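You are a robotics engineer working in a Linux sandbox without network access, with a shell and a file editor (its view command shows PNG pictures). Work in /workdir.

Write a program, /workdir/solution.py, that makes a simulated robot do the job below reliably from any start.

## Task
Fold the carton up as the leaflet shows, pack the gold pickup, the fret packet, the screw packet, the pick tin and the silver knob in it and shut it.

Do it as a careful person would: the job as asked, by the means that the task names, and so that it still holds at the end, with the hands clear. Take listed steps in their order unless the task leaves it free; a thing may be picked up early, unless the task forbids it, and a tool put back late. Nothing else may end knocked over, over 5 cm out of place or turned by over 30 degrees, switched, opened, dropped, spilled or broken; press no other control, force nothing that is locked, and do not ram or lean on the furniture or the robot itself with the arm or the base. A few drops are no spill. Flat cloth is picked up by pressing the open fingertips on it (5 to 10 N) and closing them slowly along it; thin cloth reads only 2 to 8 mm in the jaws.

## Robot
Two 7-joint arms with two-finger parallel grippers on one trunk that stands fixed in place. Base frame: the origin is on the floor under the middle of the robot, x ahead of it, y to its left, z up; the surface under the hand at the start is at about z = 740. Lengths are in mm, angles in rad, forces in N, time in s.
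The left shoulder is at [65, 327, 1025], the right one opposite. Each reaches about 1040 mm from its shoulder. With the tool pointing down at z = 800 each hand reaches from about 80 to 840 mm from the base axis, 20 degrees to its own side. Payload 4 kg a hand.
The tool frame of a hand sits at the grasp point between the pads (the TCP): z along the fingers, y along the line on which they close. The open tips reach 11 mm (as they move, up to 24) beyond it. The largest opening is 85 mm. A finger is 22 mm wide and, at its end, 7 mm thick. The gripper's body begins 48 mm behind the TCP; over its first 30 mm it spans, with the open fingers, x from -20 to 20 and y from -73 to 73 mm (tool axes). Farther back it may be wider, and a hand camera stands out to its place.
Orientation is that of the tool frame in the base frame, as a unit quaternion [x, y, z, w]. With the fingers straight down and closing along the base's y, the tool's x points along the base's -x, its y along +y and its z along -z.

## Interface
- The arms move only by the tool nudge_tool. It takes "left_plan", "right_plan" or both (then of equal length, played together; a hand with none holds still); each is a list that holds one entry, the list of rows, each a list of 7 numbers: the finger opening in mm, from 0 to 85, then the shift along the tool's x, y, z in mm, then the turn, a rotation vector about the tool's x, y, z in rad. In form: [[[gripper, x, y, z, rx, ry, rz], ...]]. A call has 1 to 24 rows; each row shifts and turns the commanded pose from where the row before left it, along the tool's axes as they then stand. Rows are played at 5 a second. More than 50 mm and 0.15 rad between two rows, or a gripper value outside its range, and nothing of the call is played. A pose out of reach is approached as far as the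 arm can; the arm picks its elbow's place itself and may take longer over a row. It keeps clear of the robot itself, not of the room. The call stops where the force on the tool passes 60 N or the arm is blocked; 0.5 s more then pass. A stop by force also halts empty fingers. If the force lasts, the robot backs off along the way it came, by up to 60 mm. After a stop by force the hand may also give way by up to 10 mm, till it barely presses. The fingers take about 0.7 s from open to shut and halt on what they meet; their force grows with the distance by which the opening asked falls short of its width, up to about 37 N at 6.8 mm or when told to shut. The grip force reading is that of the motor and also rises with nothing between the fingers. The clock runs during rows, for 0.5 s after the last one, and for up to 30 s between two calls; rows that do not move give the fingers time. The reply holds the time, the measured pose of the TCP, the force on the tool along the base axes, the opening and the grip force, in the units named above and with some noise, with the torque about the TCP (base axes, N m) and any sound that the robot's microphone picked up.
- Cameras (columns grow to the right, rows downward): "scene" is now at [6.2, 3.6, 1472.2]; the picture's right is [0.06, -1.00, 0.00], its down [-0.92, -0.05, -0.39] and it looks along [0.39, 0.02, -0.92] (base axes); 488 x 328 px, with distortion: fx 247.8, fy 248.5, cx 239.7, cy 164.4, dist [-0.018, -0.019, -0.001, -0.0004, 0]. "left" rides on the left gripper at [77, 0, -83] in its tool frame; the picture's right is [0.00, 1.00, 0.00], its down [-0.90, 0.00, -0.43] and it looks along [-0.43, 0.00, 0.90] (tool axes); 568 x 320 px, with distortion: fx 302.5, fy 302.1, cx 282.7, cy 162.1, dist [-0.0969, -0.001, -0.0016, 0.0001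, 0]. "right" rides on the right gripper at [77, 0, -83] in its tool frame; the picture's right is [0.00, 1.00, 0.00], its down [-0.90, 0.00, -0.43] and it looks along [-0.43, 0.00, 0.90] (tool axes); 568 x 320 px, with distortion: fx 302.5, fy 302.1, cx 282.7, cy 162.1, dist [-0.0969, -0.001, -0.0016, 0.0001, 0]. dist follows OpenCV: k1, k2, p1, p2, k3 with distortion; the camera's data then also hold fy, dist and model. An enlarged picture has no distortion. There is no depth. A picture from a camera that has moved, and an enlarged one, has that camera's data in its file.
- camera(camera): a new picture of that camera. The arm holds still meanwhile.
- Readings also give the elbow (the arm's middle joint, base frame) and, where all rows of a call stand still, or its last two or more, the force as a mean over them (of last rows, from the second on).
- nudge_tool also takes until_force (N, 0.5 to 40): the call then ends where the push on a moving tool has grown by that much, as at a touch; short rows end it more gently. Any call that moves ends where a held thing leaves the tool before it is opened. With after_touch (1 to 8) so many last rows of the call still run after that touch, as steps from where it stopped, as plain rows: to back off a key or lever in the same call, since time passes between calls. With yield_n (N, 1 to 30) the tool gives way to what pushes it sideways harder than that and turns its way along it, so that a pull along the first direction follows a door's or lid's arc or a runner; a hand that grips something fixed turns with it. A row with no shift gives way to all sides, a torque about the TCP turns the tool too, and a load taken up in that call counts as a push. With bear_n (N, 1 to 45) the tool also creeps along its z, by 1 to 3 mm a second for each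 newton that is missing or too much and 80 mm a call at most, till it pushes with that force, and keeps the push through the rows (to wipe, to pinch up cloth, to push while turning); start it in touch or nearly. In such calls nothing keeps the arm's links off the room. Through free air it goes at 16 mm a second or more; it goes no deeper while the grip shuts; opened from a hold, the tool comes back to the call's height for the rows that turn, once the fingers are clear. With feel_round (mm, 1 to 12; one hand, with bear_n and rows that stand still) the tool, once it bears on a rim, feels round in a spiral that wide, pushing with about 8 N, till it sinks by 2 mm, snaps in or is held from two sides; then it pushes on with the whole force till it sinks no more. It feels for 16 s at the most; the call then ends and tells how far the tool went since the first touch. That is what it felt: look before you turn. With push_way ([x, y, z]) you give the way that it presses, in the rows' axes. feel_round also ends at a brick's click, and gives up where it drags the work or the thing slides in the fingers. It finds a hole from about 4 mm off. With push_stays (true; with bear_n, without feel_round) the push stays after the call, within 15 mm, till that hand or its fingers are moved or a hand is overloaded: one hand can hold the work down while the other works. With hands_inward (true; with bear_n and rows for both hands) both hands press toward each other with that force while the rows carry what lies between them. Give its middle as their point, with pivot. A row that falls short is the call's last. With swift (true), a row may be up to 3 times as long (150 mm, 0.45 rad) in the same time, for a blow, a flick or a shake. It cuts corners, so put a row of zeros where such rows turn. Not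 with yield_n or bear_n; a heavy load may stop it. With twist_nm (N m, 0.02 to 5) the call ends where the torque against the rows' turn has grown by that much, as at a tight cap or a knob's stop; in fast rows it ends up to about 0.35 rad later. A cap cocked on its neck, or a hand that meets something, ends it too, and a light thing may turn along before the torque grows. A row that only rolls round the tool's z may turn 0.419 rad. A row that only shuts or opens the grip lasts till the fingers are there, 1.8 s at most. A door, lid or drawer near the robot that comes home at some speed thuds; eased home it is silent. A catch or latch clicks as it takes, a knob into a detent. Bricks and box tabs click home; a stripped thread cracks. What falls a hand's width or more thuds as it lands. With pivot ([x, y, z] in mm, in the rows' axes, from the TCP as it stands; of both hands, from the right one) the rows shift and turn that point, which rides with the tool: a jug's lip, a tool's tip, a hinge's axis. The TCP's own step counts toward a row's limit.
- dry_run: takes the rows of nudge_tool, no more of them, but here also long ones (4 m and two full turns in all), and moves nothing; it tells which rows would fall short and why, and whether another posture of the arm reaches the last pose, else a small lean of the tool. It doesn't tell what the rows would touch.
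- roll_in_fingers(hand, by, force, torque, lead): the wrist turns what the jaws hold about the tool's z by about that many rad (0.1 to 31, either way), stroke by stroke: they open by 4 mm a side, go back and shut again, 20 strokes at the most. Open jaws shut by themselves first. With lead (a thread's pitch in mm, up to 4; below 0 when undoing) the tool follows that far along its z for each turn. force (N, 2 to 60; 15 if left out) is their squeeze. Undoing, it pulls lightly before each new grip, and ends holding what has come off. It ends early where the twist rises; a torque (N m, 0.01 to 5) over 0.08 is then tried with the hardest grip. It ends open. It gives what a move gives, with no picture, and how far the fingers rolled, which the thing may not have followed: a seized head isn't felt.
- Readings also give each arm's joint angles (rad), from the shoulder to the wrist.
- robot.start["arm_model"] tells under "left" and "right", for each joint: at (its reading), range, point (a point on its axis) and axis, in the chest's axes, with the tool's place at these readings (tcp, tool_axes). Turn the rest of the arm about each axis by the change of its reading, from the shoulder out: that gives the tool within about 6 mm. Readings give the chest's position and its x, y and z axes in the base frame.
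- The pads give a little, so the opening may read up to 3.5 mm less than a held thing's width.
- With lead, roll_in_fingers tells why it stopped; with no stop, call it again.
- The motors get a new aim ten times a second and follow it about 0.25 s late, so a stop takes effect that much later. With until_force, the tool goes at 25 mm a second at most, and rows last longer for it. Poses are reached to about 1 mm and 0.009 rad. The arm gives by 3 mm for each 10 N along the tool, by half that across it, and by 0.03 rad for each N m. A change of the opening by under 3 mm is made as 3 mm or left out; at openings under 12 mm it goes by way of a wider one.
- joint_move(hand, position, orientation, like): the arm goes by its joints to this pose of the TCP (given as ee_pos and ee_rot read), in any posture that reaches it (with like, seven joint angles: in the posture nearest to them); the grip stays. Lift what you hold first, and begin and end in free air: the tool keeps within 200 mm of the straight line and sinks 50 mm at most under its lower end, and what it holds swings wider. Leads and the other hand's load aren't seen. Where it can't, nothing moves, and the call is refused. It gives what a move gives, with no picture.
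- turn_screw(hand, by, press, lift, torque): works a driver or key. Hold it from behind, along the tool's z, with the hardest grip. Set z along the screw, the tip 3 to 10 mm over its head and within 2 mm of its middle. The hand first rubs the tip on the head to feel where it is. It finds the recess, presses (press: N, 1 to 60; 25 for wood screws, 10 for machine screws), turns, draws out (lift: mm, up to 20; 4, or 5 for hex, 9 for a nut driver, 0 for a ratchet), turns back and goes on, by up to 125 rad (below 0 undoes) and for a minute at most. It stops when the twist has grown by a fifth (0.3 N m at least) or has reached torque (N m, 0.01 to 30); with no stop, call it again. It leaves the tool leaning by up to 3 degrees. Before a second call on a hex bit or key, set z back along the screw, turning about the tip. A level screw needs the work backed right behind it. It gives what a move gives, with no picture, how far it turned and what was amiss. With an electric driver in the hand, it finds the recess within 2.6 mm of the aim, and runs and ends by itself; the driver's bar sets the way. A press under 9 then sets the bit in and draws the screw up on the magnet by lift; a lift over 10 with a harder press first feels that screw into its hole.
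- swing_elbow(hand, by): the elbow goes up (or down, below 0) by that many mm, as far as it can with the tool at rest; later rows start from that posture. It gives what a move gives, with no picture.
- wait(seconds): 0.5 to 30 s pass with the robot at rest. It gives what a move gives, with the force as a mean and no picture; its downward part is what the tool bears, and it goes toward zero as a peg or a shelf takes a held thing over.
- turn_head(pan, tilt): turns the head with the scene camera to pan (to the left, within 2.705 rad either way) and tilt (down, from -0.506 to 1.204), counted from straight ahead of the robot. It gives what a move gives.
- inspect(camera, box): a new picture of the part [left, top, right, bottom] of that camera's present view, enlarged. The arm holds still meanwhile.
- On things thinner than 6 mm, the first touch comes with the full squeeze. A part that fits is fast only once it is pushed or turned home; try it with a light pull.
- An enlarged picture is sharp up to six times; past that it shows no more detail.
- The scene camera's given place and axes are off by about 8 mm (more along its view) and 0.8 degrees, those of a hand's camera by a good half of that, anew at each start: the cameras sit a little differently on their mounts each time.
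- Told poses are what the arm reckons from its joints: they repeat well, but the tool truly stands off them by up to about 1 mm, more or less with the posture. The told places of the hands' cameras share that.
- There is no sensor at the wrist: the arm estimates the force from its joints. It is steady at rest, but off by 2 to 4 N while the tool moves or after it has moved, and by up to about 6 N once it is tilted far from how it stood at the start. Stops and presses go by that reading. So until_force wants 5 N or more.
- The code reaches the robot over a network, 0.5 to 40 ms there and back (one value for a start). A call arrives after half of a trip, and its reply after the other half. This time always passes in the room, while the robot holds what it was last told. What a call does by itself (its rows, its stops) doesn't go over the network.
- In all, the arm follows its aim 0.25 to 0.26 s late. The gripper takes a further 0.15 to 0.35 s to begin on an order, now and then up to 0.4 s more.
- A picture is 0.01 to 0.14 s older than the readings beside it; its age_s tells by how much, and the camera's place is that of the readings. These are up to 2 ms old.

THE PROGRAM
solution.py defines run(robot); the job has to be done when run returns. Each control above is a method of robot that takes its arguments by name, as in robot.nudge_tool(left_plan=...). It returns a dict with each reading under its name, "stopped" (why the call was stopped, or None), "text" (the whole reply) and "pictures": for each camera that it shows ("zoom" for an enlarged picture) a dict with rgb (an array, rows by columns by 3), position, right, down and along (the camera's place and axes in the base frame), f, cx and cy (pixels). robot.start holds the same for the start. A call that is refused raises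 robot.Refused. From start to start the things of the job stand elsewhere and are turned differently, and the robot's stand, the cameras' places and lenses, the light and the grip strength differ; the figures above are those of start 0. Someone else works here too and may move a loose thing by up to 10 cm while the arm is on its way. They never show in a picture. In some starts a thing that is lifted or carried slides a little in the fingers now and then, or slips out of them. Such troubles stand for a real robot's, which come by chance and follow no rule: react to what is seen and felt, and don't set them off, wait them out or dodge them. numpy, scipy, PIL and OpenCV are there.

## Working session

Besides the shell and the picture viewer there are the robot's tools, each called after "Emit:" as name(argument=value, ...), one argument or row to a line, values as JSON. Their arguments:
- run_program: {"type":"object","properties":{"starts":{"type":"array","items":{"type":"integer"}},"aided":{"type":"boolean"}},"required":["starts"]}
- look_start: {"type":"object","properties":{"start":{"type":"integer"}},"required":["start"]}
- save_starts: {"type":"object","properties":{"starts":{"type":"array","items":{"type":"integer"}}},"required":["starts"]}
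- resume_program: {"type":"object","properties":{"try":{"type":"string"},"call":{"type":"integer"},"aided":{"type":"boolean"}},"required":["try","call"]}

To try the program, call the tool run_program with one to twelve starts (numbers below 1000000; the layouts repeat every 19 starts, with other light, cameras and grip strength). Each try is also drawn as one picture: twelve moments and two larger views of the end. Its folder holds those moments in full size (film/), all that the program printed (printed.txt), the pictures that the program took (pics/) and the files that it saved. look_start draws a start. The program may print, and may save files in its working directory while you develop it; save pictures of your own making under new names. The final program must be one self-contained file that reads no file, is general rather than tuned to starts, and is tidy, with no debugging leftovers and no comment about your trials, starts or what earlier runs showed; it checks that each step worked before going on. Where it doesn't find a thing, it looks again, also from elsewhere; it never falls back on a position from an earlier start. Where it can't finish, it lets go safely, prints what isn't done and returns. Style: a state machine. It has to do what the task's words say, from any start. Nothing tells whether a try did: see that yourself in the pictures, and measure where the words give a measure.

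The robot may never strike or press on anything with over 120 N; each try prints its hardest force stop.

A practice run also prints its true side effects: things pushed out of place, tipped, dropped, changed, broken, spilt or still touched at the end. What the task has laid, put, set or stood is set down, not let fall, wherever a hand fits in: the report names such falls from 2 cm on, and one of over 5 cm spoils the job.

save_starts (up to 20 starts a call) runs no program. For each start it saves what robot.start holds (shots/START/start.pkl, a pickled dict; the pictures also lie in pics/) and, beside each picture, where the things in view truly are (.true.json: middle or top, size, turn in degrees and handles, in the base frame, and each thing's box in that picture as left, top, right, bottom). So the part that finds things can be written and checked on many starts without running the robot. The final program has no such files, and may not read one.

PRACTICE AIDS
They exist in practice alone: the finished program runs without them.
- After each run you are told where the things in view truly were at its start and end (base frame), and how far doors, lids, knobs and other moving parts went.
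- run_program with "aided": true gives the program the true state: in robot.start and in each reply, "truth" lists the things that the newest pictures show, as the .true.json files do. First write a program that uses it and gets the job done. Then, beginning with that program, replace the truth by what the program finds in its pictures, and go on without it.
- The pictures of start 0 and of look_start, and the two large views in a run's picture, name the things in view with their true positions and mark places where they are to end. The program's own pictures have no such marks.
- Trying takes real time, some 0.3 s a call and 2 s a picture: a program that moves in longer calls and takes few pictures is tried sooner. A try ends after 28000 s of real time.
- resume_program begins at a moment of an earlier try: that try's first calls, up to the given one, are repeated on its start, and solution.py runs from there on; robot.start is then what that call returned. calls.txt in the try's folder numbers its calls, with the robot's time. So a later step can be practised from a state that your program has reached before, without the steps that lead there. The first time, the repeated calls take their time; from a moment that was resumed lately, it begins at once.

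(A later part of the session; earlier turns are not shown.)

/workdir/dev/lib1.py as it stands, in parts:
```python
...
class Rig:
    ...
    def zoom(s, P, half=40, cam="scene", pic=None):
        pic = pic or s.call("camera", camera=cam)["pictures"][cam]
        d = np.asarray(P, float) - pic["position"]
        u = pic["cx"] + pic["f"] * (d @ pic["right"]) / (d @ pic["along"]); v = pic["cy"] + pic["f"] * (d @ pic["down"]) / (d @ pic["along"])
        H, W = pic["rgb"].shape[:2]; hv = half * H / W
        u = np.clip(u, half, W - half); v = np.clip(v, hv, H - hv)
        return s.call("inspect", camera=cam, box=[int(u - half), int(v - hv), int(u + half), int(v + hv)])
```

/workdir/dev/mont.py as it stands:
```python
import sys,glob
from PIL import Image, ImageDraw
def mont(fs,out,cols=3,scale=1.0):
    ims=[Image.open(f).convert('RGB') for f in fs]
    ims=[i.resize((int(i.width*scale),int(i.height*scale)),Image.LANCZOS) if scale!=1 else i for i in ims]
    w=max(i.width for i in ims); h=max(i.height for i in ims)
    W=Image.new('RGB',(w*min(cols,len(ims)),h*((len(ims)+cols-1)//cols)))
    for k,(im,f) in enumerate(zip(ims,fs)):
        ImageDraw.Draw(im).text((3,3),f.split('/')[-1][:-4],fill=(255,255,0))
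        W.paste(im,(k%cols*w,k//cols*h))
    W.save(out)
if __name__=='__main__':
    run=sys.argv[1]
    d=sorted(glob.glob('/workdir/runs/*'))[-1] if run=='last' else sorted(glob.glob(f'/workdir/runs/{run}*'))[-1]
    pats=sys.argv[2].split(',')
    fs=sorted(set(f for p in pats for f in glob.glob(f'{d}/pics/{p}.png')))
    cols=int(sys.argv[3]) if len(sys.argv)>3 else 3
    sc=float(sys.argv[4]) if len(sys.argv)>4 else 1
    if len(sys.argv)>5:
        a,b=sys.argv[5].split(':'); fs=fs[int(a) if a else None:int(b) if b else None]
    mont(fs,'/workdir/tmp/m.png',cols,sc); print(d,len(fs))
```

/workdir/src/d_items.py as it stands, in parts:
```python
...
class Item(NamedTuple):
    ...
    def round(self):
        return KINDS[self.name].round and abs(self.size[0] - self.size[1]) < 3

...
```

```bash
cd /workdir; cat src/d_items.py; ls runs/076_start236/pics/*right.png | tail -12; python - <<'E'
import sys,glob; sys.path.insert(0,'dev')
from mont import mont
a=sorted(glob.glob('runs/076_start236/pics/*right.png'))[-10:-6]
b=sorted(glob.glob('runs/076_start239/pics/*scene.png'))[:2]
c=sorted(glob.glob('runs/076_start231/pics/*zoom.png'))[-2:]
d=sorted(glob.glob('runs/076_start230/pics/*zoom.png'))[-4:-3]
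mont(a+b+c+d,'tmp/m.png',3,1.0)
E
```

```text
# ---------------------------------------------------------------- the things to pack

class Kind(NamedTuple):
    size: tuple
    round: bool
    colour: str
    slot: tuple


KINDS = {"fret packet": Kind((30, 70, 18), False, "teal", (-3.5, 12)),
         "gold pickup": Kind((37, 69, 23), False, "yellow", (-58, 16)),
         "pick tin": Kind((44, 44, 17), True, "red", (55, 28)),
         "screw packet": Kind((36, 50, 20), False, "yellow", (55, -24)),
         "silver knob": Kind((19, 19, 20), True, "silver", (-52, -34))}

# Least and greatest log(green / red) and log(green / blue), counted from those of the table.
COLOURS = {"teal": ((0.05, -1.0), (2.0, -0.12)), "yellow": ((-0.68, 0.36), (-0.2, 2.0)),
           "red": ((-3.0, -0.4), (-0.6, 0.2)), "silver": ((-0.36, -0.35), (-0.12, 0.02))}


class Item(NamedTuple):
    """A thing as it lies: place is x, y and the direction of its width."""
    name: str
    place: np.ndarray
    size: tuple
    match: float = 0.0

    @property
    def round(self):
        return KINDS[self.name].round and abs(self.size[0] - self.size[1]) < 3

    def outline(self, margin=0.0):
        a, b = self.size[0] / 2 + margin, self.size[1] / 2 + margin
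        around = np.arange(0, 360, 30)
        return a * np.c_[cos(around), sin(around)] if self.round else band(a, -b, a, b)

    def solid(self, margin=0.0):
        return Frame(*self.place).point(prism(self.outline(margin), 0, self.size[2]))

    def showing(self, margin=0.0):
        """The part that stands out in pictures: the knob's side mirrors whatever it stands on."""
        if KINDS[self.name].colour == "silver":
            return Frame(*self.place).point(prism(self.outline(margin), 14.5, 17))
        return self.solid(margin)


def climb(score, start, steps):
    """Maximises a function by trying steps along each axis and halving them."""
    best, value, steps = np.array(start, float), score(start), np.array(steps, float)
    while steps[0] > 0.4:
        trials = [best + s * move for move in np.diag(steps) if move.any() for s in (1, -1)]
        values = [score(trial) for trial in trials]
        if max(values) > value:
            best, value = trials[np.argmax(values)], max(values)
        else:
            steps /= 2
    return best


def fit_item(picture, item, own, plain):
    """Lays a thing's shape over the pixels that may belong to it and rates the match."""
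    middle = Frame(*item.place).point([0, 0, 10])
    half = int((20 + item.size[1] * 0.8) * picture.scale(middle))
    corner = np.round(picture.project(middle)).astype(int) - half
    window = np.dstack(np.meshgrid(*(c + np.arange(2 * half) for c in corner)))
    own, body = picture.sample(own, window), picture.sample(own | plain, window)
    clutter = np.maximum(body, 0.5 * picture.sample(~picture.table & ~picture.card, window, 2))

    def mask(place, margin=0.0):
        return hulls(own.shape, [picture.project(item._replace(place=place).showing(margin)) - corner]) > 0

    def score(place):
        inside = mask(place)
        return (body[inside] + 0.2 * own[inside]).sum() / max(inside.sum(), 1) + 0.3 * body[inside].sum() / (body.sum() + 1)

    starts = [item.place] if item.round else [item.place + [0, 0, a] for a in range(0, 180, 15)]
    place = climb(score, max(starts, key=score), (4, 4, 0 if item.round else 8))
    inside, ring = mask(place), mask(place, 8) & ~mask(place, 3)
    if not mask(place, -3).any() or not ring.any():
        return item
    match = 2 * body[inside].mean() - 1 - clutter[ring].mean() - 2 * max(0.0, 0.25 - own[inside].mean())
    if KINDS[item.name].colour == "silver":
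        # Unlike the other small parts, the dome has a highlight, no hole and no dark skirt. In the box it mirrors card.
        light, card = picture.sample(picture.light, window, 1), picture.sample(picture.card, window)
        light /= np.median((light / (1 + 0.4 * card))[ring])
        dim, middling, peak = np.percentile(light[mask(place, -3)], [10, 50, 100])
        match += 0.1 + 2 * (card * (1 - body))[inside].mean() * card[ring].mean() ** 0.5
        match -= 2 * max(0.0, 1 - dim) + 0.7 * max(0.0, 2 - peak) + 2 * max(0.0, 1.35 - peak / middling)
        match -= 3 * (light[mask(place, 3)] < 0.55).mean()
    return item._replace(place=place, match=float(match))


def find_items(picture, carton_cover, allowed, expected, least):
    """The best match for each thing whose place is allowed, with no patch given to two of them.

    A thing that is expected at a place is known there by its shape, even where glare washes out its colour.
    """
    near_carton = cv2.dilate(carton_cover, np.ones((5, 5), np.uint8)) > 0
    foreground = ~picture.table & ~(picture.card & near_carton)
    masks = {colour: foreground & (cv2.inRange(picture.tone, *bounds) > 0) for colour, bounds in COLOURS.items()}
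    masks["silver"] &= picture.light > 0.9 * cv2.blur(picture.light, (61, 61))
    plain = foreground & ~masks["teal"] & ~masks["yellow"] & ~masks["red"]
    fits = [fit_item(picture, item._replace(match=0.0), masks[KINDS[item.name].colour], plain) for item in expected]
    fits = [fit._replace(match=fit.match + np.clip(0.6 - fit.match, 0, 0.25)) for fit in fits]
    for name, kind in KINDS.items():
        own, (w, l, h) = masks[kind.colour], kind.size
        patches = cv2.morphologyEx(own.astype(np.uint8), cv2.MORPH_OPEN, np.ones((3, 3), np.uint8))
        _, _, stats, middles = cv2.connectedComponentsWithStats(patches)
        for area, middle in zip(stats[1:, cv2.CC_STAT_AREA], middles[1:]):
            point = picture.ground(middle, h * 0.7)
            if not allowed(point) or not 0.1 < area / picture.scale(point) ** 2 / (w * l) < 5:
                continue
            fit = fit_item(picture, Item(name, np.r_[point[:2], 0], kind.size), own, plain)
            fits.append(fit)
            if 0.1 < fit.match < 0.7 and kind.colour != "silver":
                tipped = fit_item(picture, fit._replace(size=(h, l, w)), own, plain)
                fits.append(tipped._replace(match=tipped.match - 0.15))
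    found = {}
    for fit in sorted(fits, key=lambda f: -f.match):
        taken = any(np.linalg.norm(fit.place[:2] - other.place[:2]) < 22 for other in found.values())
        if fit.match > least and fit.name not in found and not taken and allowed(fit.place):
            found[fit.name] = fit
    return found

runs/076_start236/pics/317_right.png
runs/076_start236/pics/326_right.png
runs/076_start236/pics/335_right.png
runs/076_start236/pics/343_right.png
runs/076_start236/pics/355_right.png
runs/076_start236/pics/364_right.png
runs/076_start236/pics/373_right.png
runs/076_start236/pics/383_right.png
runs/076_start236/pics/392_right.png
runs/076_start236/pics/401_right.png
runs/076_start236/pics/411_right.png
runs/076_start236/pics/420_right.png
```

View /workdir/tmp/m.png

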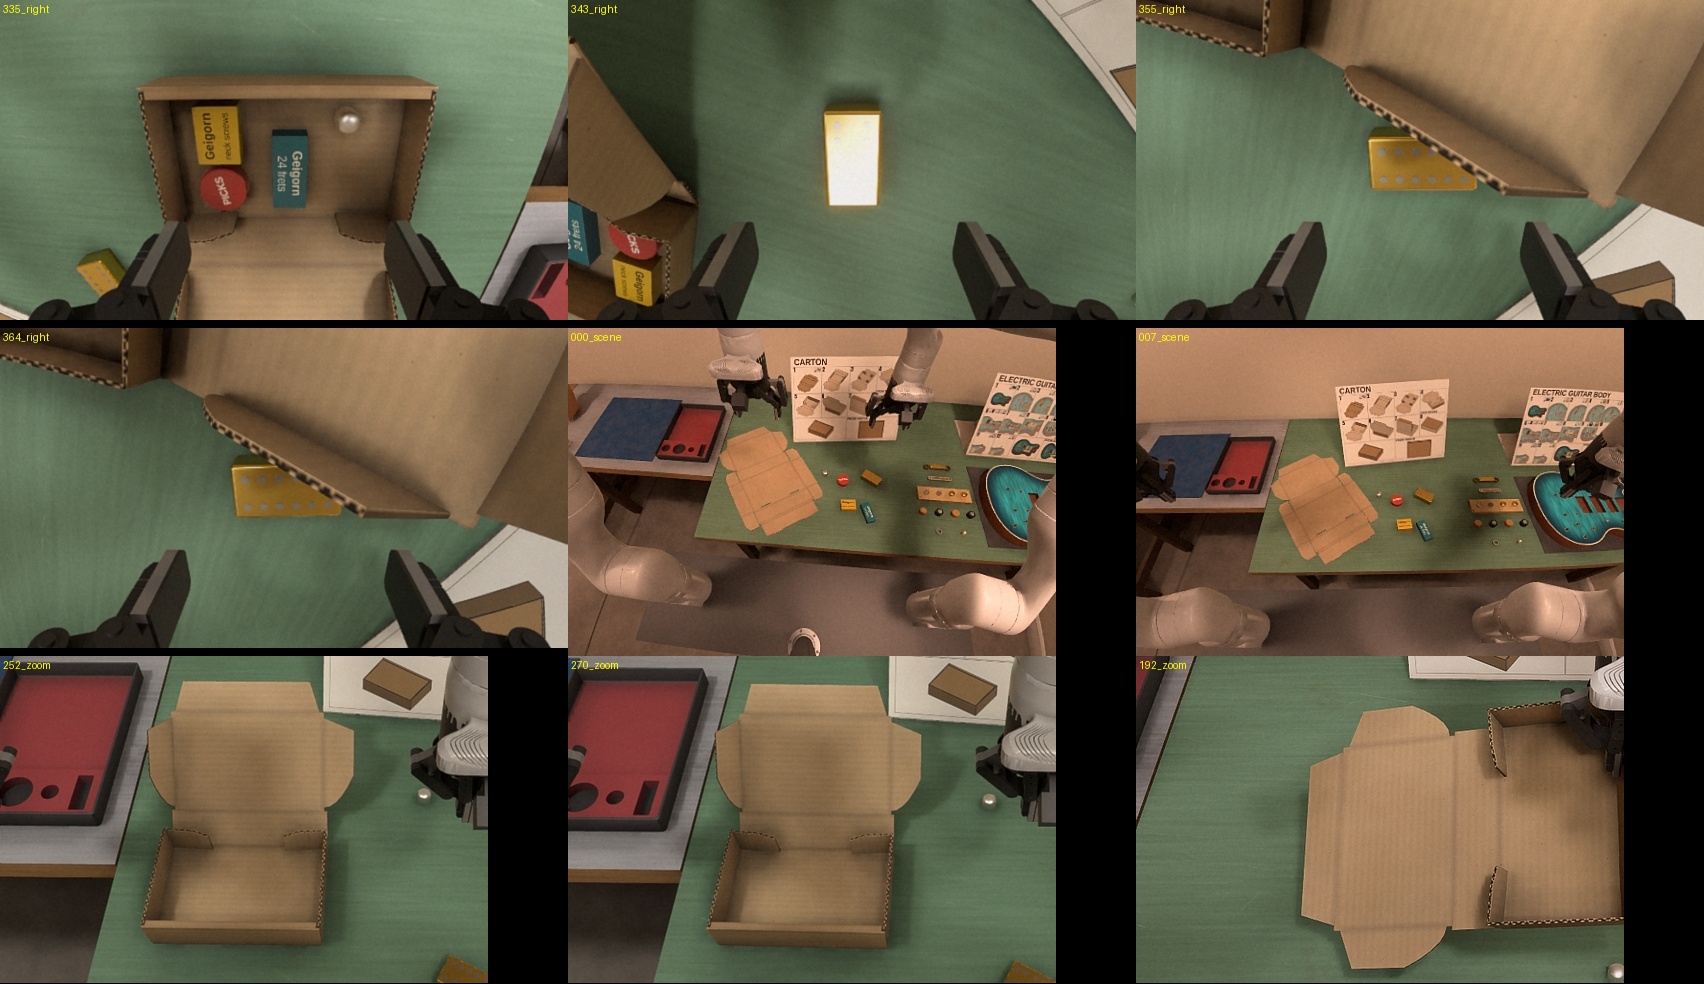

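```bash
cd /workdir; for d in runs/076_* runs/064_* runs/061_*; do [ -f $d/log.txt ] && { echo -n "$(basename $d): "; awk '/== lock_front/{c++} /== place_box/{exit} c&&/fit/{if(c==1){match($0,/err \[[^]]*\]/); printf "%s ", substr($0,RSTART,RLENGTH)} else {match($0,/IW=[0-9]*/); printf "%s ", substr($0,RSTART,RLENGTH); match($0,/WT=[0-9]*/); printf "%s ", substr($0,RSTART,RLENGTH)}} c&&/rolled/{printf "rolled@%s g%s ", $2,$3} c&&/heard/{printf "H%s ", $2} /== lock_front/{printf "|%s ", $4} END{print ""}' $d/log.txt | cut -c1-200; }; done; sed -n 134,157p runs/076_start230/calls.txt | cut -c1-220
```

```text
076_start228: |147 err [-1.4 -0.5 -0.4] rolled@153 g23.2 H163 |164  WT=90 
076_start229: |98 err [-0.3 -0.1  0.3] rolled@104 g20.7 H109 |110 IW=93 WT=86 
076_start230: |132 err [-2.1  0.1  0.2] rolled@139 g21.8 |156 IW=80 WT=84 IW=83 WT=82 IW=84 WT=82 IW=85 WT=82 
076_start231: |98 err [-1.5 -1.8 -0.7] rolled@104 g22.4 H109 |110  WT=89 
076_start232: |151 err [-2.3  0.1  0.5] rolled@157 g22.8 H162 |163 IW=94 WT=86 
076_start233: |146 err [ 0.3 -5.2  0.4] rolled@152 g22.3 H162 |163  WT=89 
076_start234: |151 err [-2.2 -0.5  0.4] rolled@157 g22.0 H167 |168 IW=90 WT=90 
076_start235: |117 err [ 0.7 -0.5  0.1] rolled@123 g20.5 H128 |129 IW=95 WT=84 
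076_start236: |126 err [-2.4 -2.9  0.1] rolled@132 g20.8 H137 |138 IW=90 WT=89 
076_start237: |107 err [-2.6 -1.  -0.1] rolled@113 g22.4 |131 IW=82 WT=83 IW=85 WT=82 IW=85 WT=81 IW=86 WT=81 
076_start239: 
076_start243: |98 err [-0.9  0.1 -0.2] rolled@104 g23.3 H113 |116 IW=90 WT=90 
064_start125: |98 err [-0.6 -0.9 -0. ] |106 IW=34  rolled@112 g24.1 H118 |119  WT=89 
064_start129: |98 err [-2.5 -1.4  0.1] rolled@106 g22.4 H112 |113 IW=90 WT=89 
064_start144: |98 err [-1.2 -0.5  0. ] rolled@103 g23.2 H109 |110  WT=89 
064_start152: |157 err [-2.4  0.  -0.1] rolled@163 g20.8 H168 |169  WT=87 
064_start154: |132 err [-1.6 -0.9  0.1] rolled@138 g22.1 H144 |145  WT=90 
064_start157: |172 err [-1.9 -1.4  0.9] rolled@178 g22.1 H183 |184 IW=90 WT=89 
064_start161: |98 err [-1.1  0.3 -0.4] rolled@104 g21.6 H109 |110 IW=90 WT=89 
064_start163: |90 err [-1.3  0.1 -0.4] rolled@96 g22.8 H101 |102  WT=89 
064_start167: |98 err [-0.7 -3.4  0.5] rolled@103 g24.8 rolled@the ginner |106 IW=53 WT=24 rolled@112 g28.6 rolled@the ginner |115 IW=53 WT=25 rolled@the ginner |123 IW=53 WT=21 rolled@129 g26.5 rolled@the ginner |
061_start123: |98 err [-1.8 -1.6  0.6] H109 |110 IW=91 WT=88 
061_start124: |93 err [-1.9 -0.2  0.1] H104 |105 IW=93 WT=86 
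061_start125: |130 err [-0.9 -1.   0.3] H146 |148  WT=89 
061_start126: |107 err [-0.4 -0.6  0.9] H119 |120 IW=90 WT=89 
061_start129: |130 err [-1.7 -2.1  0.4] H146 |147 IW=90 WT=89 
061_start130: |142 err [ 1.1  0.3 -0.4] H153 |154 IW=91 WT=88 
061_start131: |121 err [-1.  -0.4 -0.6] H137 |138 IW=90 WT=89 
061_start142: |98 err [-1.5 -0.1  0.7] H113 |115 IW=89 WT=90 
134 316.9 s nudge_tool
135 318.6 s nudge_tool
136 323.5 s nudge_tool
137 327.0 s nudge_tool
138 328.6 s nudge_tool
139 331.1 s nudge_tool
140 333.7 s nudge_tool
141 334.6 s nudge_tool
142 336.4 s nudge_tool
143 338.3 s nudge_tool
144 339.5 s nudge_tool
145 341.8 s nudge_tool
146 342.8 s nudge_tool
147 344.7 s nudge_tool
148 347.2 s nudge_tool
149 348.3 s nudge_tool
150 349.9 s nudge_tool
151 351.4 s nudge_tool
152 353.5 s nudge_tool
153 355.5 s nudge_tool
154 356.6 s nudge_tool
155 358.1 s nudge_tool
156 359.6 s nudge_tool
157 363.0 s nudge_tool
```

```bash
cd /workdir; python - <<'E'
import glob,numpy as np,cv2,os
from PIL import Image
from scipy import ndimage
rows=[]
for f in sorted(glob.glob('runs/*/pics/000_scene.png'))+sorted(glob.glob('shots/*/pics/*scene.png')):
    s=f.split('/')[1].split('start')[-1]
    if s in [r[0] for r in rows]: continue
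    rgb=cv2.GaussianBlur(np.asarray(Image.open(f).convert('RGB'),np.float32),(0,0),0.7)+4
    r,g,b=cv2.split(np.log(rgb)); a,c=(g-r).ravel(),(g-b).ravel()
    H,x,y=np.histogram2d(a,c,80,[[-0.1,0.7],[0.0,0.8]])
    i,j=np.unravel_index(ndimage.gaussian_filter(H,2).argmax(),H.shape)
    rows.append((s,round(x[i],2),round(y[j],2)))
print(len(rows)); rows.sort(key=lambda r:r[1]); print(rows[:14]); print(rows[-6:]); rows.sort(key=lambda r:r[2]); print(rows[:5],rows[-5:])
E
head -c 600 runs/076_start239/rec.jsonl | tail -c 100; python - <<'E'
import json
for l in open('/workdir/runs/076_start239/rec.jsonl'): r=json.loads(l); print(r['n'],r['call'],r['green'])
E
```

```text
79
[('22', np.float64(-0.1), np.float64(0.1)), ('23', np.float64(-0.1), np.float64(0.12)), ('5', np.float64(-0.1), np.float64(0.09)), ('12', np.float64(-0.1), np.float64(0.19)), ('38', np.float64(-0.1), np.float64(0.09)), ('43', np.float64(-0.1), np.float64(0.09)), ('120', np.float64(-0.1), np.float64(0.08)), ('121', np.float64(-0.1), np.float64(0.18)), ('122', np.float64(-0.1), np.float64(0.11)), ('124', np.float64(-0.1), np.float64(0.1)), ('161', np.float64(-0.1), np.float64(0.06)), ('167', np.float64(-0.1), np.float64(0.1)), ('200', np.float64(-0.1), np.float64(0.12)), ('201', np.float64(-0.1), np.float64(0.04))]
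[('123', np.float64(-0.0), np.float64(0.0)), ('157', np.float64(-0.0), np.float64(0.0)), ('0', np.float64(0.09), np.float64(0.27)), ('7', np.float64(0.12), np.float64(0.28)), ('131', np.float64(0.14), np.float64(0.28)), ('52', np.float64(0.33), np.float64(0.12))]
[('130', np.float64(-0.07), np.float64(0.0)), ('144', np.float64(-0.06), np.float64(0.0)), ('33', np.float64(-0.05), np.float64(0.0)), ('6', np.float64(-0.05), np.float64(0.0)), ('234', np.float64(-0.04), np.float64(0.0))] [('12', np.float64(-0.1), np.float64(0.19)), ('0', np.float64(0.09), np.float64(0.27)), ('7', np.float64(0.12), np.float64(0.28)), ('131', np.float64(0.14), np.float64(0.28)), ('239', np.float64(-0.02), np.float64(0.38))]
 -183.0, 749.0], "size": [70.0, 30.0, 18.0], "yaw": -162.0, "tilt": 0, "foot_top_z": [740.0, 758.0]}6 camera None
7 inspect [0.41499999165534973, 0.10500000417232513]
9 camera [0.41499999165534973, 0.10500000417232513]
10 inspect [0.41499999165534973, 0.10500000417232513]
12 camera [0.41499999165534973, 0.10500000417232513]
13 inspect [0.41499999165534973, 0.10500000417232513]
15 camera [0.41499999165534973, 0.10500000417232513]
16 inspect [0.41499999165534973, 0.10500000417232513]
17 camera [0.41499999165534973, 0.10500000417232513]
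```

```bash
cd /workdir; wc -l src/*.py; cat src/a_base.py src/b_carton.py
```

```text
  249 src/a_base.py
   83 src/b_carton.py
  252 src/c_vision.py
  125 src/d_items.py
  171 src/e_moves.py
  266 src/f_plan.py
  669 src/g_job.py
 1815 total
"""Folds a mailer carton, packs five guitar parts in it and shuts it.

Lengths are in mm and angles in degrees. The carton's frame has its origin in the middle of the
base, X to the right and Y toward the lid. A crease angle is 0 where the card lies flat.
"""
import re
from typing import NamedTuple

import cv2
import numpy as np
from scipy import ndimage, optimize, sparse, spatial
from scipy.spatial.transform import Rotation

TABLE = 740.0
HANDS = ("left", "right")
OTHER = {"left": "right", "right": "left"}
SIGN = {"left": -1, "right": 1}
SHOULDER = {"left": np.array([65.0, 327.0, 1025.0]), "right": np.array([65.0, -327.0, 1025.0])}
WRIST, LEAST_STRETCH, MOST_STRETCH = 309.0, 265.0, 715.0
TRUNK, UPPER_ARM = 210.0, 190.0  # how far a wrist keeps from the robot's axis and from the other shoulder
POSTURE = [-0.3, 0.5, -0.8, 1.5, 0.35, 1.3, 2.55]
DOWN = np.array([[0.0, -1, 0], [-1, 0, 0], [0, 0, -1]])
TIP_HALF_WIDTH, TIP_THICKNESS = 11.0, 5.3


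class Hitch(Exception):
    """A step went wrong and may be tried again."""


# ---------------------------------------------------------------- geometry

def sin(a):
    return np.sin(np.radians(a))


def cos(a):
    return np.cos(np.radians(a))


def unit(v):
    return np.asarray(v, float) / np.linalg.norm(v)


def wrap(a, low=-180.0, period=360.0):
    return (a - low) % period + low


def turn(*vector):
    """The matrix of a rotation vector."""
    return cv2.Rodrigues(np.radians(np.array(vector, float)))[0]


def tip_reach(gap):
    """How far the fingertips stand beyond the TCP at this opening."""
    return float(np.interp(gap, [0, 20, 40, 50, 60, 72, 85], [24.4, 24.7, 23.0, 21.5, 19.4, 16.0, 11.2]))


class Pose(NamedTuple):
    """A hand's TCP, axes and opening."""
    p: np.ndarray
    R: np.ndarray
    gap: float

    def shifted(self, v):
        return self._replace(p=self.p + v)

    def raised(self, dz):
        return self.shifted([0, 0, dz])

    def above(self, height):
        return self.raised(max(0.0, TABLE + height - self.p[2]))

    def drawn(self, d):
        return self.shifted(-d * self.R[:, 2])

    def opened(self, gap):
        return self._replace(gap=gap)

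    def stretch(self, hand):
        """The distance from the shoulder to the wrist."""
        return float(np.linalg.norm(self.drawn(WRIST).p - SHOULDER[hand]))

    def reined(self, hand):
        """The pose, drawn toward the shoulder on its level until it is within reach."""
        if self.stretch(hand) <= MOST_STRETCH:
            return self
        return self.shifted(5 * unit([*(SHOULDER[hand] - self.drawn(WRIST).p)[:2], 0])).reined(hand)

    def eased(self, hand):
        """The pose, leant about the fingertips by the little that keeps the elbow off its stops."""
        stretch = self.stretch(hand)
        wanted = np.clip(stretch, LEAST_STRETCH - 6, MOST_STRETCH + 10)
        if wanted == stretch:
            return self
        tip, length = self.drawn(-tip_reach(self.gap)).p, WRIST + tip_reach(self.gap)
        span = np.linalg.norm(SHOULDER[hand] - tip)
        now, then = np.arccos(np.clip((length ** 2 + span ** 2 - np.square([stretch, wanted])) / (2 * length * span), -1, 1))
        R = turn(*np.clip(np.degrees(now - then), -14, 14) * unit(np.cross(SHOULDER[hand] - tip, self.R[:, 2])))
        return Pose(tip + R @ (self.p - tip), R @ self.R, self.gap)


class Frame:
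    """A frame on the table, in which hand poses are given by the place of the fingertips."""

    def __init__(self, x, y, yaw=-90.0):
        self.place = np.array([x, y, yaw], float)
        self.origin, self.R = np.array([x, y, TABLE]), turn(0, 0, yaw)

    def point(self, v):
        return np.asarray(v, float) @ self.R.T + self.origin

    def vector(self, *v):
        return self.R @ v

    def local(self, p):
        return (np.asarray(p, float) - self.origin) @ self.R

    @staticmethod
    def axes(lean, roll):
        return turn(-lean[1], lean[0], 0) @ turn(0, 0, roll) @ DOWN

    def pose(self, tip, lean=(0, 0), roll=0, gap=0.0, pad=None):
        """The wrist leans toward X and Y by lean. With pad, tip is the pad of the finger on that side."""
        R = self.axes(lean, roll)
        side = 0 if pad is None else np.sign(R[:2, 1] @ pad) * gap / 2
        return Pose(self.point(tip - R @ [0, side, tip_reach(gap)]), self.R @ R, gap)

    def poke(self, point, normal, lean=(0, 0), roll=0):
        """Shut fingers that just touch a face at this point."""
        n = unit(normal)
        across = abs(n @ self.axes(lean, roll))
        return self.pose(point + n * (TIP_HALF_WIDTH * across[0] + TIP_THICKNESS * across[1]), lean, roll)


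# ---------------------------------------------------------------- arms

class Arms:
    """Moves the hands through poses given in the base frame."""

    # Turns are spread about the middle of each wrist's range, so that they never cross its ends.
    MIDDLE = {h: turn(0, 0, -90 - 110 * SIGN[h]) @ DOWN for h in HANDS}

    def __init__(self, robot):
        self.robot, self.reply, self.heard = robot, robot.start, ""
        self.aim = {h: self.measured(h) for h in HANDS}

    def measured(self, hand):
        R = Rotation.from_quat(self.reply[hand + "_ee_rot"]).as_matrix()
        return Pose(np.array(self.reply[hand + "_ee_pos"], float), R, float(np.clip(self.gap(hand), 0, 85)))

    def gap(self, hand):
        return float(self.reply[hand + "_gripper_width"])

    def lag(self, hand):
        """How far the hand is held off its aim."""
        return self.measured(hand).p - self.aim[hand].p

    def twisted(self, hand):
        """Whether shoulder or wrist has swung over into its other posture, in which the arm has less room."""
        joints = self.reply[hand + "_joint angles"]
        return joints[1] < -0.3 or joints[5] < 0

    def sync(self, *hands):
        for h in hands:
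            self.aim[h] = self.measured(h).opened(self.aim[h].gap)

    def trim(self, *hands):
        """Rows are relative, so their errors add up. In free air the readings tell where the aim has got to."""
        for h in hands:
            aim, seen = self.aim[h], self.measured(h)
            twist = Rotation.from_matrix(seen.R @ aim.R.T).as_rotvec(True)
            self.aim[h] = Pose(aim.p + 0.8 * (seen.p - aim.p), turn(*(0.25 * twist)) @ aim.R, aim.gap)

    def call(self, name, **arguments):
        reply = getattr(self.robot, name)(**arguments)
        if "left_ee_pos" in reply:
            self.reply = reply
        self.heard += "".join(re.findall(r"heard:.*", reply["text"]))
        return reply

    def wait(self, seconds):
        self.call("wait", seconds=seconds)

    def jump(self, hand, pose):
        """Goes to a pose in free air and in the working posture."""
        try:
            self.call("joint_move", hand=hand, position=pose.p.tolist(), like=POSTURE,
                      orientation=Rotation.from_matrix(pose.R).as_quat().tolist())
            self.aim[hand] = pose.opened(self.aim[hand].gap)
        except self.robot.Refused:
            pass
        self.fly({hand: [pose]})

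    def fly(self, ways, **options):
        """A move that ends in free air."""
        self.go(ways, **options)
        self.trim(*ways)

    def move(self, hand, way, **options):
        return self.go({hand: way}, **options)

    def go(self, ways, step=45.0, carrying=False, **options):
        """Plays a list of poses for each hand that moves; the shorter list rests at its end.

        Tells whether a touch that was asked for ended the move.
        """
        rows = self.spread(ways, step)
        for _ in range(len(rows) // 24 + 7):
            count = len(rows) % 24 or 24
            plans = {h + "_plan": [self.relative([self.aim[h]] + [row[h] for row in rows[:count]])] for h in rows[0]}
            reply = self.call("nudge_tool", **plans, **options)
            stopped = reply["stopped"]
            short = re.search(r"(left|right) hand out of reach.*", reply["text"])
            number = re.search(r"row (\d+)", stopped or (short[0] if short else ""))
            count = min(count, max(1, int(number[1]))) if number else count
            self.aim.update(rows[count - 1])
            wanted, rows = dict(self.aim), rows[count:]
            self.sync(*(HANDS if stopped else [short[1]] if short else []))
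            if stopped and "as was asked" in stopped:
                return True
            if stopped and (carrying or "left the tool" not in stopped):
                raise Hitch(stopped.split(";")[0])
            if stopped or (short and (rows or np.linalg.norm(wanted[short[1]].p - self.aim[short[1]].p) > 8)):
                rows = self.spread({h: [row.get(h, wanted[h]) for row in rows] or [wanted[h]] for h in HANDS}, step)
            if not rows:
                return False
        raise Hitch("a pose is out of reach")

    def spread(self, ways, step):
        """Cuts the ways into rows that are short enough for the robot."""
        rows, last = [], dict(self.aim)
        for i in range(max(map(len, ways.values()))):
            goal = {h: way[min(i, len(way) - 1)].eased(h) for h, way in ways.items()}
            ends = {h: Rotation.from_matrix(self.MIDDLE[h].T @ np.array([last[h].R, goal[h].R])).as_rotvec(True)
                    for h in ways}
            length = max(max(np.linalg.norm(goal[h].p - last[h].p) / step, np.linalg.norm(b - a) / 8.2)
                         for h, (a, b) in ends.items())
            for u in np.linspace(0, 1, int(length) + 2)[1:]:
                rows.append({h: Pose(last[h].p + u * (goal[h].p - last[h].p),
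                                     self.MIDDLE[h] @ turn(*(a + u * (b - a))), goal[h].gap)
                             for h, (a, b) in ends.items()})
            last = goal
        return rows

    @staticmethod
    def relative(poses):
        return [[float(b.gap), *(a.R.T @ (b.p - a.p)).tolist(), *Rotation.from_matrix(a.R.T @ b.R).as_rotvec().tolist()]
                for a, b in zip(poses, poses[1:])]


# ---------------------------------------------------------------- the carton

CARD = 2.8
MID = CARD / 2
SIDE_X, SIDE_HEIGHT, EAR_Y = 101.5, 47.8, 65.8
BASE_Y, WALL, WALL_TOP, FRONT_EDGE = 69.1, 47.0, 6.9, 167.3
LID, FLAP, WING_X, WING = 128.2, 39.2, 97.2, 39.1
LID_Y, FLAP_Y = BASE_Y + WALL, BASE_Y + WALL + LID


class Panel(NamedTuple):
    parent: str
    hinge: tuple
    outward: tuple
    outline: np.ndarray


def band(half_near, near, half_far, far):
    return np.array([(-half_near, near), (half_near, near), (half_far, far), (-half_far, far)])


def blank_panels():
    """The panels of the flat blank, each after the one that it hangs on."""
    inner = LID_Y + WALL_TOP
    panels = {
        "base": Panel("", (0, BASE_Y), (0, -1), band(SIDE_X, -BASE_Y, SIDE_X, BASE_Y)),
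        "front wall": Panel("base", (0, -BASE_Y), (0, -1), band(103, -BASE_Y, 103, -LID_Y)),
        "wall top": Panel("front wall", (0, -LID_Y), (0, -1), band(100, -LID_Y, 100, -inner)),
        "inner wall": Panel("wall top", (0, -inner), (0, -1), band(99.5, -inner, 96.5, -FRONT_EDGE)),
        "back wall": Panel("base", (0, BASE_Y), (0, 1), band(SIDE_X, BASE_Y, SIDE_X, LID_Y)),
        "lid": Panel("back wall", (0, LID_Y), (0, 1), band(WING_X, LID_Y, WING_X, FLAP_Y)),
        "flap": Panel("lid", (0, FLAP_Y), (0, 1), band(93, FLAP_Y, 81, FLAP_Y + FLAP))}
    side = [(SIDE_X, -EAR_Y), (SIDE_X + SIDE_HEIGHT, -EAR_Y), (SIDE_X + SIDE_HEIGHT, EAR_Y), (SIDE_X, EAR_Y)]
    front_ear = [(104.5, -EAR_Y), (147, -EAR_Y), (147, -104), (138, -125), (104.5, -125)]
    back_ear = [(104.5, EAR_Y), (147, EAR_Y), (147, 100), (137.5, 120), (104.5, 120)]
    wing = [(WING_X, 122.3), (105, 124), (112, 129), (121, 138), (129, 151), (WING_X + WING, 165),
            (WING_X + WING, 222.5), (WING_X, 238)]
    for hand, s in SIGN.items():
        mirror = np.array([s, 1])
        panels[hand + " side"] = Panel("base", (s * SIDE_X, 0), (s, 0), mirror * side)
        panels[hand + " front ear"] = Panel(hand + " side", (0, -EAR_Y), (0, -1), mirror * front_ear)
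        panels[hand + " back ear"] = Panel(hand + " side", (0, EAR_Y), (0, 1), mirror * back_ear)
        panels[hand + " wing"] = Panel("lid", (s * WING_X, 0), (s, 0), mirror * wing)
    return panels


PANELS = blank_panels()


def fold(angles, name, points):
    """Where points of a flat panel come to lie at these crease angles. That of the base rocks the carton back."""
    while name:
        panel = PANELS[name]
        hinge, (x, y), a = np.array([*panel.hinge, MID]), panel.outward, angles.get(name, 0.0)
        points, name = (points - hinge) @ turn(y * a, -x * a, 0).T + hinge, panel.parent
    return points


def prism(outline, *levels):
    return np.vstack([np.c_[outline, np.full(len(outline), z)] for z in levels])


def slabs(angles):
    """The corners of each panel."""
    return [fold(angles, name, prism(panel.outline, 0, CARD)) for name, panel in PANELS.items()]


def rim(outline, spacing):
    """Points along a polygon's sides, short of its corners, and the sides' directions."""
    points, ways = [], []
    for a, b in zip(outline, np.roll(outline, -1, 0)):
        count = int(np.linalg.norm(b - a) / spacing)
        points += [a + (b - a) * (i + 1) / (count + 1) for i in range(count)]
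        ways += [unit(b - a)] * count
    return np.array(points), np.array(ways)


def spread_over(outline, spacing):
    """Points all over a convex polygon."""
    grid = np.mgrid[tuple(slice(a, b, spacing) for a, b in zip(outline.min(0), outline.max(0)))].reshape(2, -1).T
    return np.vstack([rim(outline, spacing)[0], grid[spatial.Delaunay(outline).find_simplex(grid) >= 0]])
```

```bash
cd /workdir; cat src/c_vision.py
```

```text
# ---------------------------------------------------------------- pictures

class Camera:
    """What has been learnt about a camera: its true seat on the mount and how it renders the table."""

    def __init__(self, spread):
        self.mount, self.spread, self.green = np.zeros(6), np.repeat(spread, 3), None


class Picture:
    def __init__(self, data, camera):
        self.data, self.camera = data, camera
        self.axes = np.array([data["right"], data["down"], data["along"]], float)
        rgb = cv2.GaussianBlur(np.asarray(data["rgb"], np.float32), (0, 0), 0.7) + 4
        self.light = rgb.sum(2)
        red, green, blue = cv2.split(np.log(rgb))
        tone = np.dstack([green - red, green - blue])
        if camera.green is None:
            camera.green = self.commonest_green(tone)
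        self.tone = tone - camera.green
        self.table = np.hypot(self.tone[..., 0] / 0.13, self.tone[..., 1] / 0.16) < 1
        self.card = np.hypot((self.tone[..., 0] + 0.41) / 0.17, (self.tone[..., 1] - 0.07) / 0.2) < 1

    @staticmethod
    def commonest_green(tone):
        a, b = tone.reshape(-1, 2).T
        counts, across, down = np.histogram2d(a, b, 50, [[0.04, 0.54], [0.1, 0.6]])
        i, j = np.unravel_index(ndimage.gaussian_filter(counts, 2).argmax(), counts.shape)
        return np.array([across[i], down[j]], np.float32) + 0.005

    def seat(self, mount=None):
        mount = self.camera.mount if mount is None else mount
        return self.data["position"] + mount[:3] @ self.axes, turn(*mount[3:]) @ self.axes

    def project(self, points, mount=None):
        position, axes = self.seat(mount)
        d = (points - position) @ axes.T
        x, y = np.moveaxis(d[..., :2] / np.maximum(d[..., 2:], 1), -1, 0)
        k1, k2, p1, p2, k3 = self.data.get("dist", np.zeros(5))
        r = np.minimum(x * x + y * y, 2)
        x, y = x * k + 2 * p1 * x * y + p2 * (r + 2 * x * x), y * k + p1 * (r + 2 * y * y) + 2 * p2 * x * y
        return np.stack([self.data["cx"] + self.data["f"] * x,
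                         self.data["cy"] + self.data.get("fy", self.data["f"]) * y], -1)

    def cast(self, points, height=0.0):
        """Where the rays through these points meet a level plane over the table."""
        position = self.seat()[0]
        return position + (points - position) * (TABLE + height - position[2]) / (points[..., 2:] - position[2])

    def ground(self, pixel, height):
        """The point at this height over the table that a pixel shows."""
        position, axes = self.seat()
        aim = np.array(pixel, float)
        for _ in range(4):
            point = position + np.r_[(aim - [self.data["cx"], self.data["cy"]]) / self.data["f"], 1] @ axes * 100
            aim += pixel - self.project(point)
        return self.cast(point, height)

    def scale(self, point):
        """Pixels to the mm at a point."""
        position, axes = self.seat()
        return self.data["f"] / ((point - position) @ axes[2])

    @staticmethod
    def sample(image, pixels, outside=0.0):
        return cv2.remap(image.astype(np.float32), pixels.astype(np.float32), None, cv2.INTER_LINEAR,
                         borderValue=outside)

    def cover(self, solids):
        """The mask of convex solids given by their corners."""
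        return hulls(self.table.shape, [self.project(s) for s in solids])


def hulls(shape, polygons):
    mask = np.zeros(shape, np.uint8)
    for corners in polygons:
        hull = cv2.convexHull(np.round(16 * np.clip(corners, -1e4, 1e4)).astype(np.int32))
        cv2.fillConvexPoly(mask, hull, 1, shift=4)
    return mask


CELL = 4.0
GRID_X, GRID_Y = np.arange(100, 1100, CELL), np.arange(-640, 640, CELL)
GRID = np.stack(np.broadcast_arrays(GRID_X[:, None], GRID_Y, TABLE), -1)


def cells(points):
    """Column and row of points in the table's grid."""
    return (points[..., 1::-1] - [GRID_Y[0], GRID_X[0]]) / CELL


def search_carton(picture, angles, guess, yaws):
    """The place at which the carton's shape best matches the card seen against the table."""
    seen = picture.sample(picture.card * 1.0 - picture.table, picture.project(GRID))
    half, best = 90, (-np.inf, None)
    seen = np.pad(seen, half)
    for yaw in yaws:
        frame = Frame(*guess[:2], yaw)
        shape = hulls((2 * half + 1,) * 2,
                      [cells(picture.cast(frame.point(s))) - cells(frame.origin) + half for s in slabs(angles)])
        template = 2.0 * shape - cv2.dilate(shape, np.ones((11, 11), np.uint8))
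        _, score, _, (j, i) = cv2.minMaxLoc(cv2.matchTemplate(seen, template.astype(np.float32), cv2.TM_CCORR))
        best = max(best, (score / abs(template).sum(), (GRID_X[i], GRID_Y[j], yaw)))
    return np.array(best[1], float), best[0]


def outline_marks(picture, frame, angles, names, span):
    """Pairs points on the outline of these panels with the border of the table's colour nearby.

    Gives the points in the carton's frame, the pixels found, the outward normals and the number sought.
    """
    points, normals = [], []
    for name in names:
        flat, ways = rim(PANELS[name].outline, 5)
        low, high, ahead = (fold(angles, name, prism(p, z)) for p, z in ((flat, 0), (flat, CARD), (flat + ways, 0)))
        a, b, c = (picture.project(frame.point(p)) for p in (low, high, ahead))
        across = (c - a)[:, ::-1] * [1, -1] / np.linalg.norm(c - a + 1e-9, axis=1, keepdims=True)
        for n in (across, -across):
            points.append(np.where(((b - a) * n).sum(1, keepdims=True) > 0, high, low))
            normals.append(n)
    points, normals = np.vstack(points), np.vstack(normals)
    pixels, scale = picture.project(frame.point(points)), picture.scale(frame.origin)
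    cover = picture.cover([frame.point(s) for s in slabs(angles)])
    beyond = pixels[:, None] + normals[:, None] * np.array([[2.0], [2 + 3 * scale], [2 + 6 * scale]])
    outer = picture.sample(cover, beyond, 1).max(1) < 0.5
    points, normals, pixels = points[outer], normals[outer], pixels[outer]
    if not len(points):
        return points, pixels, normals, 0

    steps = np.arange(-round(span * scale) - 4, round(span * scale) + 4.1, 0.5)
    line = pixels[:, None] + steps[:, None] * normals[:, None]
    greenness = np.clip(picture.sample(picture.tone[..., 0], line), -0.5, 0.1)
    rise = ndimage.gaussian_filter1d(greenness, 2, order=1)
    table, card = picture.sample(picture.table, line), picture.sample(picture.card, line)
    rise *= (np.roll(table, -6, 1) > 0.5) & (np.roll(np.maximum(card, greenness < -0.25), 6, 1) > 0.5)
    rise[:, :7] = rise[:, -7:] = 0
    found = rise.max(1) > 0.02
    peak = np.clip(rise - 0.6 * rise.max(1, keepdims=True), 0, None)
    peak *= abs(np.arange(len(steps)) - rise.argmax(1)[:, None]) < 5
    offset = peak[found] @ steps / peak[found].sum(1)
    return points[found], pixels[found] + offset[:, None] * normals[found], normals[found], len(found)


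def fit_outline(pictures, place, angles, names=tuple(PANELS), free_place=True, free_mount=False, spans=(12, 5, 3)):
    """Fits the carton's place, the camera's seat or both to the outline in pictures of one camera.

    Gives the place and the share of the outline that was met within about 2 mm.
    """
    camera = pictures[0].camera
    values = np.r_[place, camera.mount, 0.0]
    free = np.r_[[free_place] * 3, [free_mount] * 6, True]

    def misses(v):
        frame = Frame(*v[:3])
        return np.concatenate([((p.project(frame.point(points), v[3:9]) - pixels) * normals).sum(1)
                               / p.scale(frame.origin) + v[9] for p, (points, pixels, normals, _) in zip(pictures, marks)])

    def residuals(x):
        values[free] = x
        miss = misses(values)
        return np.r_[miss / (1 + (miss / (span / 4)) ** 2) ** 0.25 / 2, values[3:9] / camera.spread, values[9],
                     (values[:3] - place) / 100]

    for span in spans:
        marks = [outline_marks(p, Frame(*values[:3]), angles, names, span) for p in pictures]
        values[free] = optimize.least_squares(residuals, values[free], method="trf", x_scale="jac", max_nfev=15).x
        camera.mount = values[3:9].copy()
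    return values[:3], np.clip(1.25 - abs(misses(values)) / 2.5, 0, 1).sum() / max(20, sum(m[3] for m in marks))


def paint(picture, frame, angles, names, canvas):
    """Draws panels into a picture of labels and one of nearness. Panels that lie in one plane share a label."""
    labels, nearest = canvas
    for name in names:
        root = name
        while root != "base" and abs(angles.get(root, 0)) < 8:
            root = PANELS[root].parent
        corners = frame.point(fold(angles, name, prism(PANELS[name].outline, 0, CARD)))
        pixels, nearness = picture.project(corners), picture.scale(corners)
        low, high = (np.clip(p, 0, labels.shape[::-1]).astype(int) for p in (pixels.min(0), pixels.max(0) + 2))
        window = np.s_[low[1]:high[1], low[0]:high[0]]
        if (high <= low).any():
            continue
        rows, columns = np.ogrid[window]
        whole = np.arange(len(corners))
        for part, label in zip([whole, *np.split(whole, 2)], np.array([100, 1, 1]) + list(PANELS).index(root)):
            a, b, c = np.linalg.lstsq(np.c_[pixels[part], np.ones(len(part))], nearness[part], rcond=None)[0]
            near = np.clip(a * columns + b * rows + c, nearness.min(), nearness.max())
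            shown = (hulls(near.shape, [pixels[part] - low]) > 0) & (near > nearest[window])
            labels[window][shown], nearest[window][shown] = label, near[shown]
    return canvas


def best_shape(picture, frame, angles, shapes):
    """Of these settings of some creases, the one whose edges and outline best match the picture."""
    moving = []
    for name, panel in PANELS.items():
        if name in shapes[0] or panel.parent in moving:
            moving.append(name)
    blank = np.zeros(picture.light.shape, np.uint8), np.zeros(picture.light.shape)
    still = paint(picture, frame, angles, [name for name in PANELS if name not in moving], blank)
    shading, hue = (ndimage.gaussian_gradient_magnitude(i, 0.7) for i in (np.log(picture.light), picture.tone[..., 0]))
    edges = np.minimum(np.maximum(shading * ~picture.table, hue) / 0.07, 1) - 0.3
    card = 0.2 * (picture.card * 1.0 - picture.table)

    def score(shape):
        labels = paint(picture, frame, {**angles, **shape}, moving, [layer.copy() for layer in still])[0]
        lines = cv2.morphologyEx(labels, cv2.MORPH_GRADIENT, np.ones((2, 2), np.uint8))
        return edges[lines > 0].sum() + card[labels > 0].sum()

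    return max(shapes, key=score)


class Eyes:
    def __init__(self, arms):
        self.arms, self.whole = arms, None
        self.cameras = {"scene": Camera([6.0, 0.7]), "left": Camera([4.0, 0.4]), "right": Camera([4.0, 0.4])}

    def shoot(self, name):
        return Picture(self.arms.call("camera", camera=name)["pictures"][name], self.cameras[name])

    def turn_head(self, pan, tilt):
        self.arms.call("turn_head", pan=pan, tilt=tilt)
        self.whole = self.shoot("scene")

    def view(self, points, tiles=1):
        """An enlarged scene picture round these points, put together from tiles by tiles parts."""
        limit = np.array(self.whole.table.shape[::-1])
        pixels = np.clip(self.whole.project(points), 0, limit)
        size = limit * np.clip(np.ptp(pixels, axis=0) / limit, 0.2, 1).max()
        corner = np.clip((pixels.min(0) + pixels.max(0) - size) / 2, 0, limit - size)
        parts = []
        for index in np.ndindex(tiles, tiles):
            box = np.r_[corner + size * index / tiles - 3, corner + size * np.add(index, 1) / tiles + 3]
            box = np.clip(box, 0, np.r_[limit, limit]).astype(int).tolist()
            parts.append(self.arms.call("inspect", camera="scene", box=box)["pictures"]["zoom"])
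        return Picture(self.stitch(parts), self.cameras["scene"])

    @staticmethod
    def stitch(parts):
        f = parts[0]["f"]
        starts = np.array([[-p["cx"], -p["cy"]] for p in parts]) * [[f / p["f"]] for p in parts]
        ends = starts + [np.array(p["rgb"].shape[1::-1]) * f / p["f"] for p in parts]
        low = starts.min(0)
        canvas = np.zeros((*(ends.max(0) - low).astype(int)[::-1], 3), np.uint8)
        for part, start in zip(parts, starts):
            cv2.warpAffine(np.asarray(part["rgb"], np.uint8), np.c_[np.eye(2) * f / part["f"], start - low],
                           canvas.shape[1::-1], canvas, borderMode=cv2.BORDER_TRANSPARENT)
        return {**parts[0], "rgb": canvas, "cx": -low[0], "cy": -low[1]}
```

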